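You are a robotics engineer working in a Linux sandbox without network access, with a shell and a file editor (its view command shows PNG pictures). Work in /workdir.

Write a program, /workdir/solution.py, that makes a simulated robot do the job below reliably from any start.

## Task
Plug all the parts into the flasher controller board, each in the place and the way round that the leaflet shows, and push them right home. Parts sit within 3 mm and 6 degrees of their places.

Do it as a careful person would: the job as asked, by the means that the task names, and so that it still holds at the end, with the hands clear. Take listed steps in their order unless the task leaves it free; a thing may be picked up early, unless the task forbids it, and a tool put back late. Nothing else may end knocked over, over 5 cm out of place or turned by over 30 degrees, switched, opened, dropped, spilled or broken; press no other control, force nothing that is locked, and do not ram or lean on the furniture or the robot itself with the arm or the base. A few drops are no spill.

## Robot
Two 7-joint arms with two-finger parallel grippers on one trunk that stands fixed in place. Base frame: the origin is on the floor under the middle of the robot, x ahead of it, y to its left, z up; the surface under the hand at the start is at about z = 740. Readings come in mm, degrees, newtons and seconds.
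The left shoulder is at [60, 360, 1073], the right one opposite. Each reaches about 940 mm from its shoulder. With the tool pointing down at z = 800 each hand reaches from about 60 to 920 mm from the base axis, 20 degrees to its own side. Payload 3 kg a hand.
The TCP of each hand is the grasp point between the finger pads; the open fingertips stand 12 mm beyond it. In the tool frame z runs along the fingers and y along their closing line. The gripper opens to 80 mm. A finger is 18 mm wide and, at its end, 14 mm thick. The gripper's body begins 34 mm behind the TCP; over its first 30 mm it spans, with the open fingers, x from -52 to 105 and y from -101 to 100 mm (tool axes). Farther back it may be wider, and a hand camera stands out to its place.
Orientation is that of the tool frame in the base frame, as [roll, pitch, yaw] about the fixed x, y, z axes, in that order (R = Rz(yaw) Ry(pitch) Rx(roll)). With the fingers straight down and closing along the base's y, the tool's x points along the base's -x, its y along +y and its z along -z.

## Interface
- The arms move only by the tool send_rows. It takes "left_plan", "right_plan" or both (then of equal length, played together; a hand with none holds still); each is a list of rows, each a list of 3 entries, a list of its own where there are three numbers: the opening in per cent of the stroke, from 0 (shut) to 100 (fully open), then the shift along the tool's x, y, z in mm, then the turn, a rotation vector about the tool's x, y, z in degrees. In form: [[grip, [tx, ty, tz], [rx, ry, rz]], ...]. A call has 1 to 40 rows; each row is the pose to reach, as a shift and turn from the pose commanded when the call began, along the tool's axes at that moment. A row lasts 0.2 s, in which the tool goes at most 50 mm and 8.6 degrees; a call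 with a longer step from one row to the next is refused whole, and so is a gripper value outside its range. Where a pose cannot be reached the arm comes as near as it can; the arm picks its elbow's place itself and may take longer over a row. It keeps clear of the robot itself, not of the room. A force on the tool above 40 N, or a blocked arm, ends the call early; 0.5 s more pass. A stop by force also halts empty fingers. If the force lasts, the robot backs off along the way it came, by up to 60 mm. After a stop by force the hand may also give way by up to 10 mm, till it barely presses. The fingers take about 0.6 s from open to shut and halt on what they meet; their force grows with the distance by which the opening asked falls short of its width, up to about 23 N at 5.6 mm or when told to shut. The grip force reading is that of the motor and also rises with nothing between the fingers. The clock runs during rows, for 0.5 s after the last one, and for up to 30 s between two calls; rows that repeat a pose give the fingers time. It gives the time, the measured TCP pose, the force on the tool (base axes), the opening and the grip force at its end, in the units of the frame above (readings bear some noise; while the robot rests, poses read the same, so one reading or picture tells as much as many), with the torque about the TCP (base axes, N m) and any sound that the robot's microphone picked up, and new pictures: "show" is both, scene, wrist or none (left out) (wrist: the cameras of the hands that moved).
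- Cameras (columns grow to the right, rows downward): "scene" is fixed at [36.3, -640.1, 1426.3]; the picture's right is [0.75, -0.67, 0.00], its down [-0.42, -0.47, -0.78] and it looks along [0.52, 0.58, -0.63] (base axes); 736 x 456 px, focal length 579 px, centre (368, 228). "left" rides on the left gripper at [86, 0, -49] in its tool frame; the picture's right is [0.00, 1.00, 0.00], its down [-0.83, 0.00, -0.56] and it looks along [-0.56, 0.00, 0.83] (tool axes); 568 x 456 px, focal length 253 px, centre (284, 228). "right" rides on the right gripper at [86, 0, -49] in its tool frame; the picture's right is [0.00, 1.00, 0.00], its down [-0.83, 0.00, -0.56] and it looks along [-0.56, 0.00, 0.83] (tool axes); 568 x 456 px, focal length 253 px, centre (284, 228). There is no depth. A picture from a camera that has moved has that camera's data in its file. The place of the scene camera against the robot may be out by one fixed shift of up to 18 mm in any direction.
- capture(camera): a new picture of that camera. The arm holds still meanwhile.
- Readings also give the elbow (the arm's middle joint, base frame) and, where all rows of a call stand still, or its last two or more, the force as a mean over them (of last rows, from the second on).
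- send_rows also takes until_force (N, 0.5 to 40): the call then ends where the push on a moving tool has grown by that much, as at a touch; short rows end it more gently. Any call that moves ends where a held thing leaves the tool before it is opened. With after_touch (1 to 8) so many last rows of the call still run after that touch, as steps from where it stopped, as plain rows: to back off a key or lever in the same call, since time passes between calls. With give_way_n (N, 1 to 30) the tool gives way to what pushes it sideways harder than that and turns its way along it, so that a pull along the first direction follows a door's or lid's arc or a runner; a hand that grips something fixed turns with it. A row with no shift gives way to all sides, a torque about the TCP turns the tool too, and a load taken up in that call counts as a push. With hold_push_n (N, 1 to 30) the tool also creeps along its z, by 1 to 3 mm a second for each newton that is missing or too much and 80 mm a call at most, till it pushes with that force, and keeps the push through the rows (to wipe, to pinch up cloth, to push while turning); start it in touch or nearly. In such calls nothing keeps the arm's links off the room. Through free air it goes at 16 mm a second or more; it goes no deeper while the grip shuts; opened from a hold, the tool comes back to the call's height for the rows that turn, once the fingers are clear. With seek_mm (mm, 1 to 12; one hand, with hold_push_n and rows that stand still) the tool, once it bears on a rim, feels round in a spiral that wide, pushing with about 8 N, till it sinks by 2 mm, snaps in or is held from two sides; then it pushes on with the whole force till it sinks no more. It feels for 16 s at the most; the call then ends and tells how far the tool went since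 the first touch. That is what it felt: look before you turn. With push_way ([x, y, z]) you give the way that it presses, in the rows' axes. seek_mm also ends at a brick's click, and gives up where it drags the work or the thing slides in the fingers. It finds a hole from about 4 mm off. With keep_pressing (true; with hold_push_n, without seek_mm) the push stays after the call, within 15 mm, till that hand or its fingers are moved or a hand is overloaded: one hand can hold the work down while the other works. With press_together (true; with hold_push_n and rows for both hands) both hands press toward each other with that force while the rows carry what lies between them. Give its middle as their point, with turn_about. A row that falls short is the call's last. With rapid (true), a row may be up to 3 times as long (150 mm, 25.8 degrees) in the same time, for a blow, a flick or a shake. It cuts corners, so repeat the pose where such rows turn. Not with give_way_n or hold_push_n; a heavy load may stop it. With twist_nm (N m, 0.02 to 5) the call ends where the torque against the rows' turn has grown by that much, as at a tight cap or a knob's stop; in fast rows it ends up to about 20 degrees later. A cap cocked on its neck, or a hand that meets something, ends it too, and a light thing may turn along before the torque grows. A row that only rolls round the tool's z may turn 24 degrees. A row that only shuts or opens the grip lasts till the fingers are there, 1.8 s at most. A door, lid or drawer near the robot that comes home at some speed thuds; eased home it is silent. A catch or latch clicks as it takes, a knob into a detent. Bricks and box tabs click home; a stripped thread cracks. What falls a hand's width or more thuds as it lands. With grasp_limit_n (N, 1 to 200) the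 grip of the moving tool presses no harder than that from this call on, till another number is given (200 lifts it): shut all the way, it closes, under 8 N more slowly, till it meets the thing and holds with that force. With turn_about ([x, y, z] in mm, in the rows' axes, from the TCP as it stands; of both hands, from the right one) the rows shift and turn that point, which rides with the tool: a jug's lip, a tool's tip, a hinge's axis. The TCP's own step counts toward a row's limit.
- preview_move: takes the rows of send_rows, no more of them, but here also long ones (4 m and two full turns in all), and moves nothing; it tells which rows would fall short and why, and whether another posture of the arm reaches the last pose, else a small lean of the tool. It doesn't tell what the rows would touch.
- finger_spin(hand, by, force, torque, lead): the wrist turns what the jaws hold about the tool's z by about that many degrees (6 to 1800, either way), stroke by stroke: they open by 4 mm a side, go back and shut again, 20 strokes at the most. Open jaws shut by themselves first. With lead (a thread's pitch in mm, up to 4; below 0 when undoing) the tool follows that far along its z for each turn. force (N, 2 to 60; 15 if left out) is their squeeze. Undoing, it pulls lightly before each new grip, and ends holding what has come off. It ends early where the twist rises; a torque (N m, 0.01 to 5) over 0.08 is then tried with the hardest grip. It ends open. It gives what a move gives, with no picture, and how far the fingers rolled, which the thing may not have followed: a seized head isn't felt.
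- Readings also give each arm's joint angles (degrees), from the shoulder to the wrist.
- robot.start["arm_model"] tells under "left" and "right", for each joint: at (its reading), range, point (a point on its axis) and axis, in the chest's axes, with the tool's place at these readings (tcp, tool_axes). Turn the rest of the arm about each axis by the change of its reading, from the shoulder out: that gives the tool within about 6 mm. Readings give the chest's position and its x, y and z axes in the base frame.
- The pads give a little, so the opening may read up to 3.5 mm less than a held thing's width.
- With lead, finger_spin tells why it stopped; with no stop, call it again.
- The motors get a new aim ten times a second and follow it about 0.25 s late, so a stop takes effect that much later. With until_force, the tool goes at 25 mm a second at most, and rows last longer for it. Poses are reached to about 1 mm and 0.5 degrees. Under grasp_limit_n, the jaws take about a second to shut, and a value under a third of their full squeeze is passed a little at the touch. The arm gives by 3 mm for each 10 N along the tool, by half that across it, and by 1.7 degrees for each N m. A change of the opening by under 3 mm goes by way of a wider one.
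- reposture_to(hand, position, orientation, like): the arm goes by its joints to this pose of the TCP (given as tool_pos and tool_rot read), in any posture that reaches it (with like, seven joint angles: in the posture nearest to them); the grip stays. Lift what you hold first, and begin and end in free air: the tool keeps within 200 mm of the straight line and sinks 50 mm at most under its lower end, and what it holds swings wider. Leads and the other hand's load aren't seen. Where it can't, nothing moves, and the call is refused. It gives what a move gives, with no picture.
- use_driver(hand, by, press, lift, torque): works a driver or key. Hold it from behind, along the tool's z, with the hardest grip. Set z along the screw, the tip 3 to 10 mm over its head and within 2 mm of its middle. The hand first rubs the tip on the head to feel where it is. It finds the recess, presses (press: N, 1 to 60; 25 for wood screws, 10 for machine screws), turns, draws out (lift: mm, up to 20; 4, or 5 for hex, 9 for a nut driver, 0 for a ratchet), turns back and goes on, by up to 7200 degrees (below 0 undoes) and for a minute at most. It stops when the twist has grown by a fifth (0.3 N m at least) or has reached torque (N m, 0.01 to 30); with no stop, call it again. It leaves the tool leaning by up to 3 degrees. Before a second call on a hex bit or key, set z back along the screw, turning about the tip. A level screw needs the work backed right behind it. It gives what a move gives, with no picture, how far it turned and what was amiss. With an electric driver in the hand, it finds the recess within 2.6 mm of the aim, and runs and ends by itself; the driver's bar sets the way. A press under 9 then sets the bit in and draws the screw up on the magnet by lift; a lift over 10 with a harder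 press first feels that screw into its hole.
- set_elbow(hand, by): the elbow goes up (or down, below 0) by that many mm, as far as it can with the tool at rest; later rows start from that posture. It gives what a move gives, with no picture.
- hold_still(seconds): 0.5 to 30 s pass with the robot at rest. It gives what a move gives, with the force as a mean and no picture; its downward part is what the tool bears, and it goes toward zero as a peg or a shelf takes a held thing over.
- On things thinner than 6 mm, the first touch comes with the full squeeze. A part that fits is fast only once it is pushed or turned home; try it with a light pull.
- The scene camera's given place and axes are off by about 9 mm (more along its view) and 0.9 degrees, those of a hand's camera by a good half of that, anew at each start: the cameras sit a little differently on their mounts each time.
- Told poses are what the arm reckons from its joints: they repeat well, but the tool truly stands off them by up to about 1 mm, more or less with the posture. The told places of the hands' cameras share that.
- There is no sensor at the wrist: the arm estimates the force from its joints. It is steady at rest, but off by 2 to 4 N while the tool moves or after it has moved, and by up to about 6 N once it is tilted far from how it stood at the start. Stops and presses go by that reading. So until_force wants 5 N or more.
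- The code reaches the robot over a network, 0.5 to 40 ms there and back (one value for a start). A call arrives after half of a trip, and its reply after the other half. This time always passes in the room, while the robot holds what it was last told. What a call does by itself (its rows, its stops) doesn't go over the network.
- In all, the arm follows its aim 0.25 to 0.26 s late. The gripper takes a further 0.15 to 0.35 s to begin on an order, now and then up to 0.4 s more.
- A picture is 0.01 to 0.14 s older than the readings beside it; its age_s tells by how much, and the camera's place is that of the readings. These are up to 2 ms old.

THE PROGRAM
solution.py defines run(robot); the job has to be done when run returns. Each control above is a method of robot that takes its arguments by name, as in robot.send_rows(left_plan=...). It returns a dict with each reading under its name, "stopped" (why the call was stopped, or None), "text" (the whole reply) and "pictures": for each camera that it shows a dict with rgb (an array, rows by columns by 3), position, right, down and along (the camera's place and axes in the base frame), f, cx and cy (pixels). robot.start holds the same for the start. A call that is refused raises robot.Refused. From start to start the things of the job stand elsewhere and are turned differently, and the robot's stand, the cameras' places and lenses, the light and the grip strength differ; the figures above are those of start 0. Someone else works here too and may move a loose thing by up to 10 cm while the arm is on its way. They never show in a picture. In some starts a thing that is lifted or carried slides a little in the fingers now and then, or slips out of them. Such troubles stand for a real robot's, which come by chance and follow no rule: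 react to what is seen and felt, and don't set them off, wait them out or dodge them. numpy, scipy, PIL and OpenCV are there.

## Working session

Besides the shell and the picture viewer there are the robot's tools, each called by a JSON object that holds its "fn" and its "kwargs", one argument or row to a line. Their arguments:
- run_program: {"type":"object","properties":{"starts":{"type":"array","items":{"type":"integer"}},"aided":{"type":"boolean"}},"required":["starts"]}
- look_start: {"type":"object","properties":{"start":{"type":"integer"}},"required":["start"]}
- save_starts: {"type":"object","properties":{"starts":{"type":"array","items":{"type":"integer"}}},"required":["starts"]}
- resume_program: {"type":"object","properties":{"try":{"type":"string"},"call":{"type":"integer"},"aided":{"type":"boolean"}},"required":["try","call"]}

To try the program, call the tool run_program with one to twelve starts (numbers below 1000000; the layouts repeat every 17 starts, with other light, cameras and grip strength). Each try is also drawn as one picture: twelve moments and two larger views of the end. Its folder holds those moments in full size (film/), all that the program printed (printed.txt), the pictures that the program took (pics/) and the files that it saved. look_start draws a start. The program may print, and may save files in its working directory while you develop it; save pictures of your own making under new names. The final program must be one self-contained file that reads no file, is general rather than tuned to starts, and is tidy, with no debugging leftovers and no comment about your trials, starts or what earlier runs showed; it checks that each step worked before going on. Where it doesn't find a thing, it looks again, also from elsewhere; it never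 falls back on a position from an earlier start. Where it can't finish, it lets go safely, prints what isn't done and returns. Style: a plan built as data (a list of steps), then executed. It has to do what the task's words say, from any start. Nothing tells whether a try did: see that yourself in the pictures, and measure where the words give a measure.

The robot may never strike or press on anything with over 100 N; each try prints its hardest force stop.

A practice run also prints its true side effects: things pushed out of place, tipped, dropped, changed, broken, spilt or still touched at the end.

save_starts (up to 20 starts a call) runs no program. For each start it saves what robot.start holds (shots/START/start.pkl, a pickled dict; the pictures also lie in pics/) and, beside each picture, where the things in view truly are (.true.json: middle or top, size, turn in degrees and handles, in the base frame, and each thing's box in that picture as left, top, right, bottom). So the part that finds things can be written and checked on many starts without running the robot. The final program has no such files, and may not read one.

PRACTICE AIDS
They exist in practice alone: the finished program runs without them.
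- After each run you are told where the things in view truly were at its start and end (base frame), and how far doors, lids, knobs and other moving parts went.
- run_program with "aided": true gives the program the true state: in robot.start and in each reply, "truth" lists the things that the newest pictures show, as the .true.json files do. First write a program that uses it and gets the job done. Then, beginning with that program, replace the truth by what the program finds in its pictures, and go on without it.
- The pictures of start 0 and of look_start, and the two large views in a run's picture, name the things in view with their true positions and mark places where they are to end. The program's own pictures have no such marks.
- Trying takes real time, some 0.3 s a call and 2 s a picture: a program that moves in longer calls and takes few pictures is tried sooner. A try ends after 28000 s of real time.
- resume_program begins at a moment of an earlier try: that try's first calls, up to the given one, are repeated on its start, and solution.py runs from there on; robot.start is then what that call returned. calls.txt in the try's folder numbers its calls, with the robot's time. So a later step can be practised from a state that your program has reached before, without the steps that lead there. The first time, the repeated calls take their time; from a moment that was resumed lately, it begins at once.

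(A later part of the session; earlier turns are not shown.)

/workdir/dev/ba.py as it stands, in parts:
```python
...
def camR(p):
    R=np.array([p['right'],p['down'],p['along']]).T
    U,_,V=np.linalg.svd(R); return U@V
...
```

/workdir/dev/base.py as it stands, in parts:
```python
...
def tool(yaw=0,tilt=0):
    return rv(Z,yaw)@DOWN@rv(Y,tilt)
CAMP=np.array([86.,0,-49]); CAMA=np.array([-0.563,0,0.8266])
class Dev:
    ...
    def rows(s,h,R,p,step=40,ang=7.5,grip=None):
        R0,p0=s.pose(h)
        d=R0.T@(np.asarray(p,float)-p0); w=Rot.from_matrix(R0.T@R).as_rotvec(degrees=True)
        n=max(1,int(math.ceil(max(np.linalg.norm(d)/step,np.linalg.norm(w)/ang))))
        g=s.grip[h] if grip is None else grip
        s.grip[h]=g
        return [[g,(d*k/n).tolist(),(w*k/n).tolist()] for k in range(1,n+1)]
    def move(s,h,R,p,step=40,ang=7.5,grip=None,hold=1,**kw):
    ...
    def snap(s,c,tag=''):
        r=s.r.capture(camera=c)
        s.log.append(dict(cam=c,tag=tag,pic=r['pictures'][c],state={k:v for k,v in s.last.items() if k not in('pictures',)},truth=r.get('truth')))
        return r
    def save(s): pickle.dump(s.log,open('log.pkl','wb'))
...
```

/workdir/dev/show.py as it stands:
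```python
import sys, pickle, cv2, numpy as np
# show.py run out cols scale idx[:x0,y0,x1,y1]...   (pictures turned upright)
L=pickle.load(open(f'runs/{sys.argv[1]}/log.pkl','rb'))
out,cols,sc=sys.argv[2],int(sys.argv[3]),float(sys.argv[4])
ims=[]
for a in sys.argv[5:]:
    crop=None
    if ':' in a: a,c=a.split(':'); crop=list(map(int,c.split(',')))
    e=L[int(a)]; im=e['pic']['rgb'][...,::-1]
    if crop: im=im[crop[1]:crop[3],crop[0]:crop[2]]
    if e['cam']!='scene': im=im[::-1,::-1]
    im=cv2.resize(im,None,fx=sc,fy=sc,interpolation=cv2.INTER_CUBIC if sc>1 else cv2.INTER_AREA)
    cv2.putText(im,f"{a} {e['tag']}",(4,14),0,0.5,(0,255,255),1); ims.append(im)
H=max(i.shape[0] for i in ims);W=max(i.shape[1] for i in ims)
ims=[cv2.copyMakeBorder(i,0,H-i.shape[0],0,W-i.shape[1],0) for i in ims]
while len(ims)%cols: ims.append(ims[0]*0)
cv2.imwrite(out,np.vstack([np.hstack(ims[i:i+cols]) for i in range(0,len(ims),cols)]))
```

View /workdir/tmp/a.png

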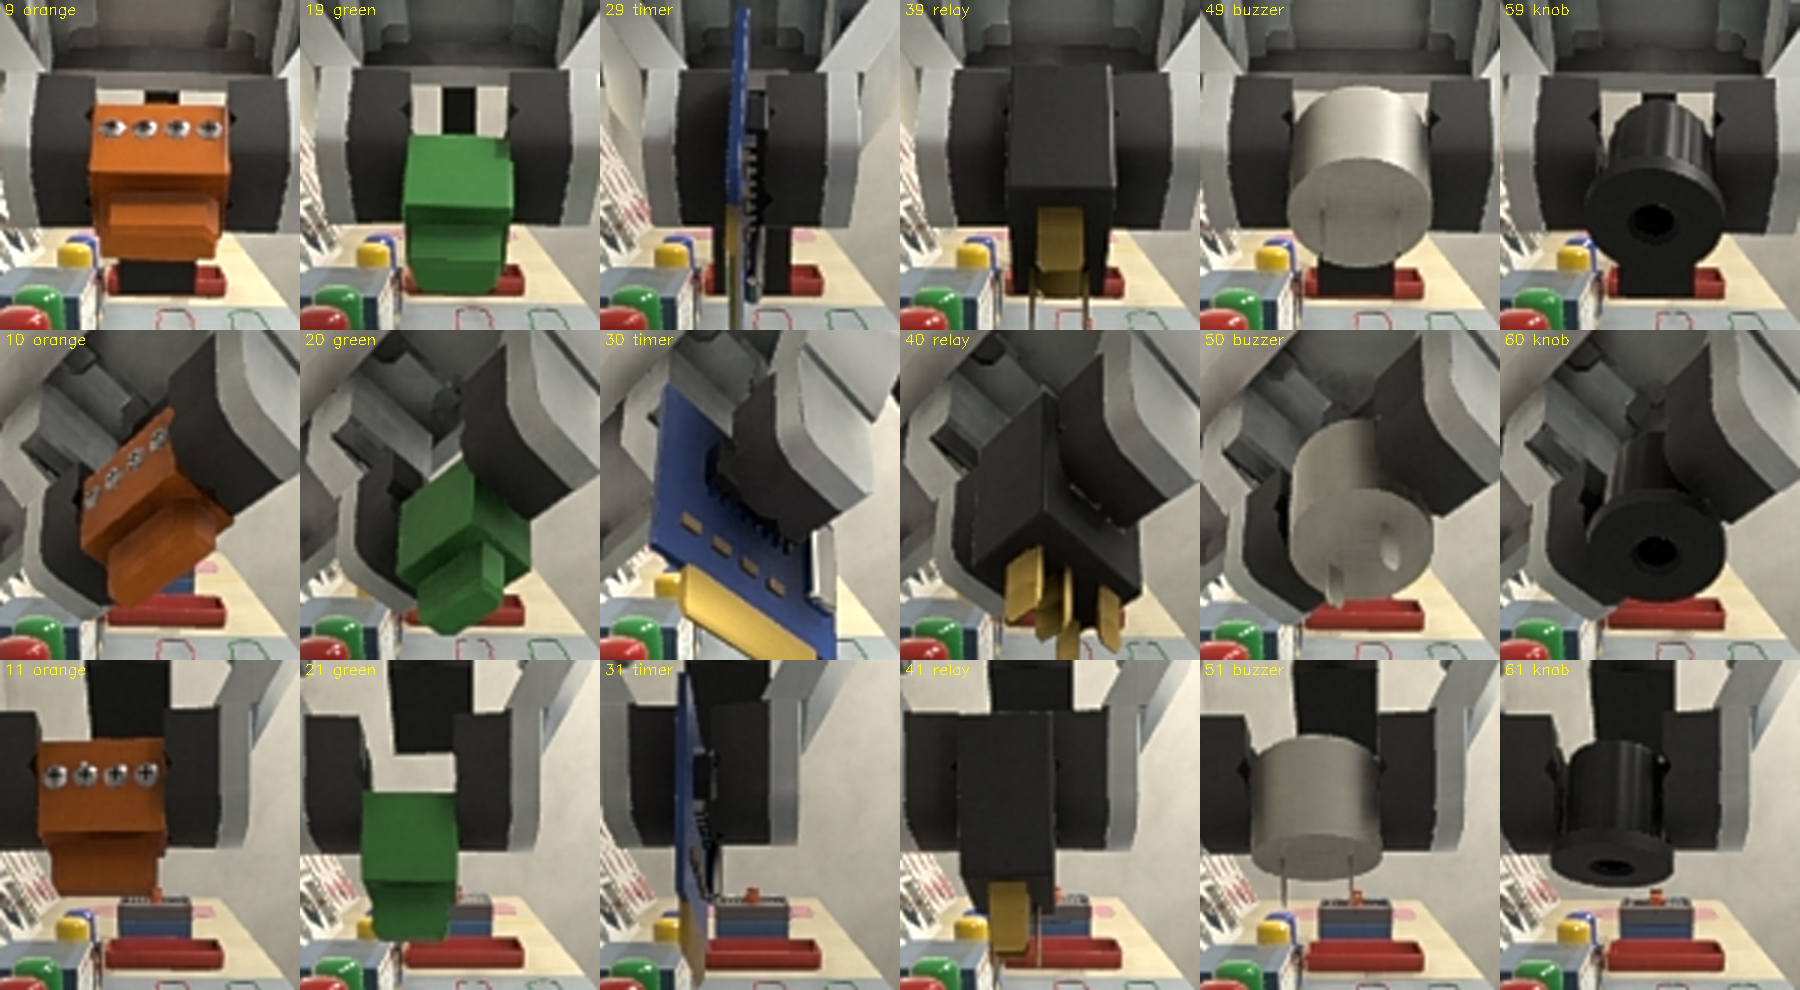

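View /workdir/tmp/b.png

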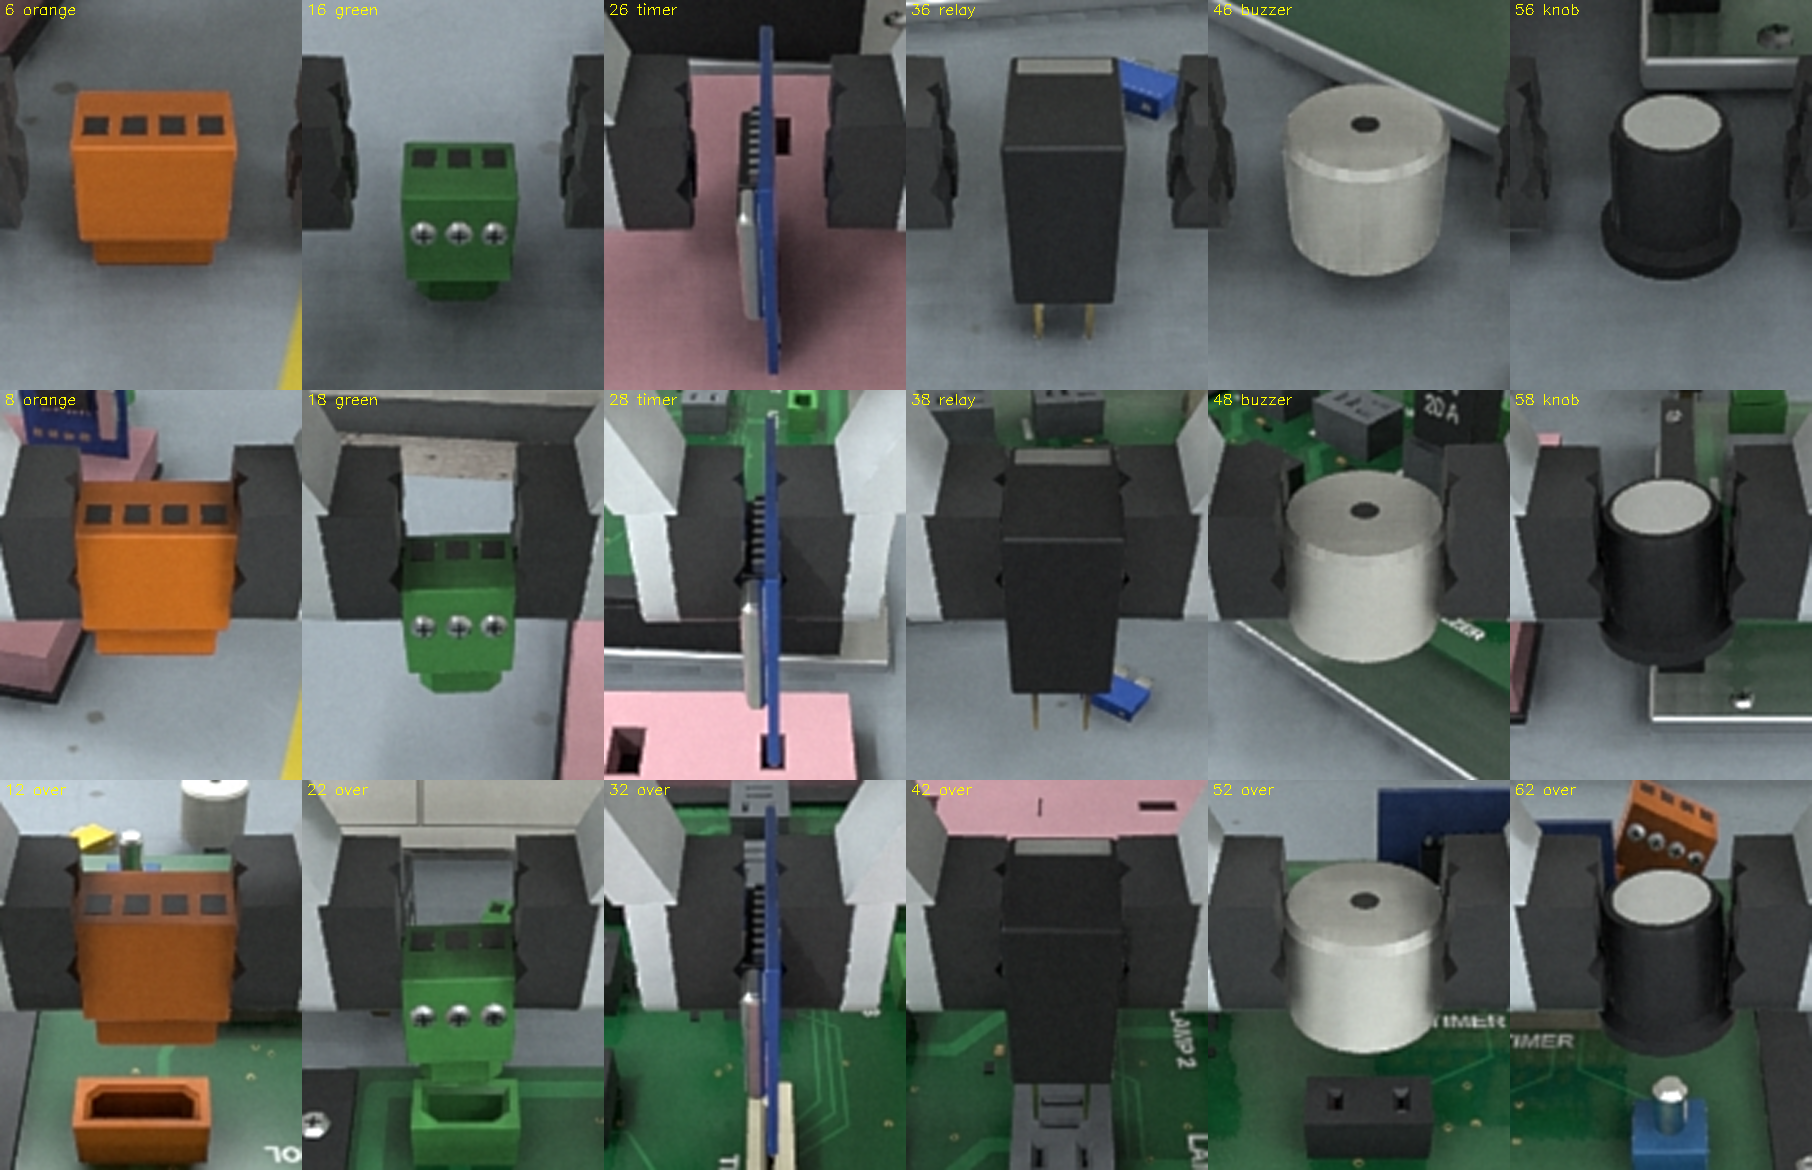

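```bash
cd /workdir; cat > dev/handm.py <<'E'
import pickle, cv2, numpy as np
from ba import camR
from scipy.spatial.transform import Rotation as Rot
L=pickle.load(open('runs/005_start0/log.pkl','rb'))
K=np.array([[252.8,0,283.5],[0,252.8,227.5],[0,0,1]])
def plane(i,O,U,V,W,H,S,ticks):
    e=L[i]; s=e['state']; Rt=Rot.from_euler('xyz',s['right_tool_rot'],degrees=True).as_matrix(); pt=np.array(s['right_tool_pos'])
    G=np.array([Rt@U/S,Rt@V/S,Rt@np.array(O)+pt]).T; p=e['pic']
    Hm=K@camR(p).T@(G-np.outer(p['position'],[0,0,1]))
    o=cv2.warpPerspective(p['rgb'],Hm,(W,H),flags=cv2.INTER_CUBIC|cv2.WARP_INVERSE_MAP)
    o0=np.dot(O,U);o1=np.dot(O,V)
    for k in range(-200,200,ticks):
        c=int((k-o0)*S); r=int((k-o1)*S)
        for kk in range(-200,200,ticks): cv2.circle(o,(c,int((kk-o1)*S)),1,(255,0,0),-1)
        if k%(2*ticks)==0: cv2.putText(o,str(k),(c-8,H-4),0,.4,(0,0,255)); cv2.putText(o,str(k),(2,r+4),0,.4,(0,0,255))
    return o
X,Y,Z=np.eye(3)
a=plane(1,[-70,-13,-110],X,Z,1000,660,5,10)
b=plane(3,[-10,-45,-50],Y,Z,810,660,9,5)
cv2.imwrite('tmp/a.png',np.hstack([a,b])[...,::-1])
E
python3 dev/handm.py
```

```text
(no output)
```

View /workdir/tmp/a.png

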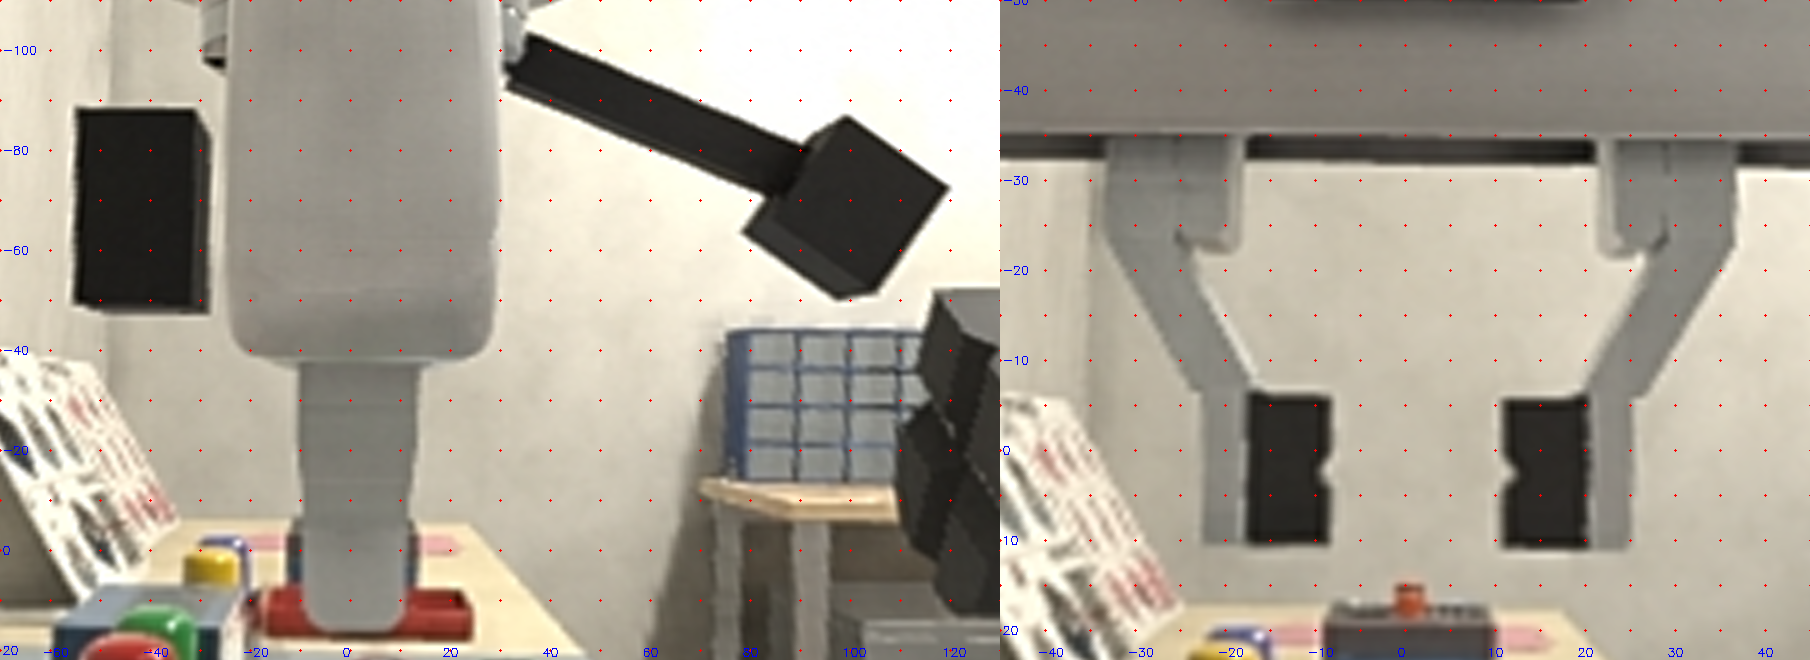

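```bash
cd /workdir; mkdir -p src
cat > src/a_geometry.py <<'E'
"""Plugs the thirteen parts into the flasher controller board, in the leaflet's order.

Lengths are in mm and angles in degrees; a pose is a 4 x 4 matrix.
"""
import itertools
import math
from dataclasses import dataclass, field

import cv2
import numpy as np
from scipy.optimize import least_squares
from scipy.spatial.transform import Rotation

# ----------------------------------------------------------------------------------------------
# Geometry
# ----------------------------------------------------------------------------------------------

X, Y, Z = np.eye(3)


def pose(rotation=None, position=(0, 0, 0)):
    result = np.eye(4)
    if rotation is not None:
        result[:3, :3] = rotation
    result[:3, 3] = position
    return result


def shift(*position):
    return pose(position=np.ravel(position))


def rotation_by(vector):
    """The rotation matrix of a rotation vector."""
    return cv2.Rodrigues(np.radians(np.asarray(vector, float)))[0]


def rotation_vector(rotation):
    return Rotation.from_matrix(rotation[:3, :3]).as_rotvec(degrees=True)


def turn(axis, angle):
    return pose(rotation_by(axis * angle))


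def inverse(transform):
    back = transform[:3, :3].T
    return pose(back, -back @ transform[:3, 3])


def apply(transform, points):
    return np.asarray(points, float) @ transform[:3, :3].T + transform[:3, 3]


def nudged(transform, step):
    """The pose after a step (shift and rotation vector) along its own axes."""
    return transform @ pose(rotation_by(step[3:]), step[:3])


def step_between(first, second):
    relative = inverse(first) @ second
    return np.r_[relative[:3, 3], rotation_vector(relative)]


def distance(first, second):
    return float(np.linalg.norm(first[:3, 3] - second[:3, 3]))


def wrap(angle):
    return (angle + 180) % 360 - 180


def bearing(vector):
    return math.degrees(math.atan2(vector[1], vector[0]))


def angle_between(first, second):
    return math.degrees(math.acos(np.clip(first @ second, -1, 1)))


def tool_pose(position, yaw=0, tilt=0):
    """Fingers down; at yaw 0 the camera is on the robot's side, and a tilt above 0 raises it."""
    return shift(position) @ turn(Z, yaw) @ turn(Y, 180 + tilt)


def tool_yaw(tool):
    return bearing(tool[:3, 1]) - 90


def tool_tilt(tool):
    return math.degrees(math.atan2(tool[2, 0], -tool[2, 2]))


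class Boxes:
    """A set of oriented boxes, for collision tests."""

    def __init__(self, centres=(), axes=(), halves=()):
        self.centres = np.reshape(centres, (-1, 3))
        self.axes = np.reshape(axes, (-1, 3, 3))
        self.halves = np.reshape(halves, (-1, 3))

    @classmethod
    def spanning(cls, *spans):
        """Boxes along the axes, each given as (x0, x1, y0, y1, z0, z1)."""
        spans = np.reshape(spans, (-1, 3, 2)).astype(float)
        return cls(spans.mean(2), np.tile(np.eye(3), (len(spans), 1, 1)), np.ptp(spans, axis=2) / 2)

    def at(self, transform):
        return Boxes(apply(transform, self.centres), transform[:3, :3] @ self.axes, self.halves)

    def __add__(self, other):
        return Boxes(np.vstack([self.centres, other.centres]), np.vstack([self.axes, other.axes]),
                     np.vstack([self.halves, other.halves]))

    def distances(self, points):
        """How far each point is from each box."""
        local = np.einsum("pbi,bij->pbj", np.reshape(points, (-1, 1, 3)) - self.centres, self.axes)
        return np.linalg.norm(np.maximum(np.abs(local) - self.halves, 0), axis=2)

    def gap(self, other, enough=30.0):
        """The least gap to another set, by separating axes; below 0 where they overlap."""
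        reach = np.linalg.norm(self.halves, axis=1)[:, None] + enough
        mine, theirs = np.nonzero(other.distances(self.centres) < reach)
        if not len(mine):
            return enough
        a, b = self.axes[mine].transpose(0, 2, 1), other.axes[theirs].transpose(0, 2, 1)
        crossed = np.cross(a[:, :, None], b[:, None]).reshape(-1, 9, 3)
        length = np.linalg.norm(crossed, axis=2, keepdims=True)
        crossed = np.where(length > 1e-3, crossed / (length + 1e-9), a[:, :1])
        ways = np.concatenate([a, b, crossed], axis=1)
        apart = np.abs(ways @ (other.centres[theirs] - self.centres[mine])[:, :, None])
        apart -= np.abs(ways @ self.axes[mine]) @ self.halves[mine][:, :, None]
        apart -= np.abs(ways @ other.axes[theirs]) @ other.halves[theirs][:, :, None]
        return min(enough, float(apart.max(axis=1).min()))


E
cat > dev/e4.py <<'E'
def run(robot):
    d=Dev(robot)
    def both(pl,pr):
        rl=d.rows('left',*pl); rr=d.rows('right',*pr); n=max(len(rl),len(rr))+1
        d.last=robot.send_rows(left_plan=rl+[rl[-1]]*(n-len(rl)),right_plan=rr+[rr[-1]]*(n-len(rr)))
        if d.last['stopped']: print(d.last['stopped'])
    def cam(p,yaw,tilt):
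        R=tool(yaw,tilt); return R,np.array(p,float)-R@CAMP
    both(cam([520,260,1200],0,25),cam([520,-260,1200],0,25))
    T=d.snap('left','high')['truth']+d.snap('right','high')['truth']
    H=[t['centre'] for t in T if t['name']=='parts holder']; a=max(H,key=lambda c:c[1]); b=min(H,key=lambda c:c[1])
    bx,by=(a[0]+b[0])/2,(a[1]+b[1])/2; print(bx,by)
    d.move('right',tool(),[400,-560,1050])
    for h,s in(('left',1),('right',-1)):
        for dx,dy,z,yaw,tilt in [(-110,290,1020,0,34),(0,290,1010,0,12),(0,140,1010,0,12),(-110,130,1020,0,34),(-110,-10*s,980,0,25),(-60,110,940,-60,10)]:
            d.move(h,*cam([bx+dx,by+s*dy,z],yaw*s,tilt)); d.snap(h,'survey')
        d.move(h,tool(),[400,s*560,1050])
    d.save()
E
cat dev/base.py dev/e4.py > solution.py
```

```text
(no output)
```

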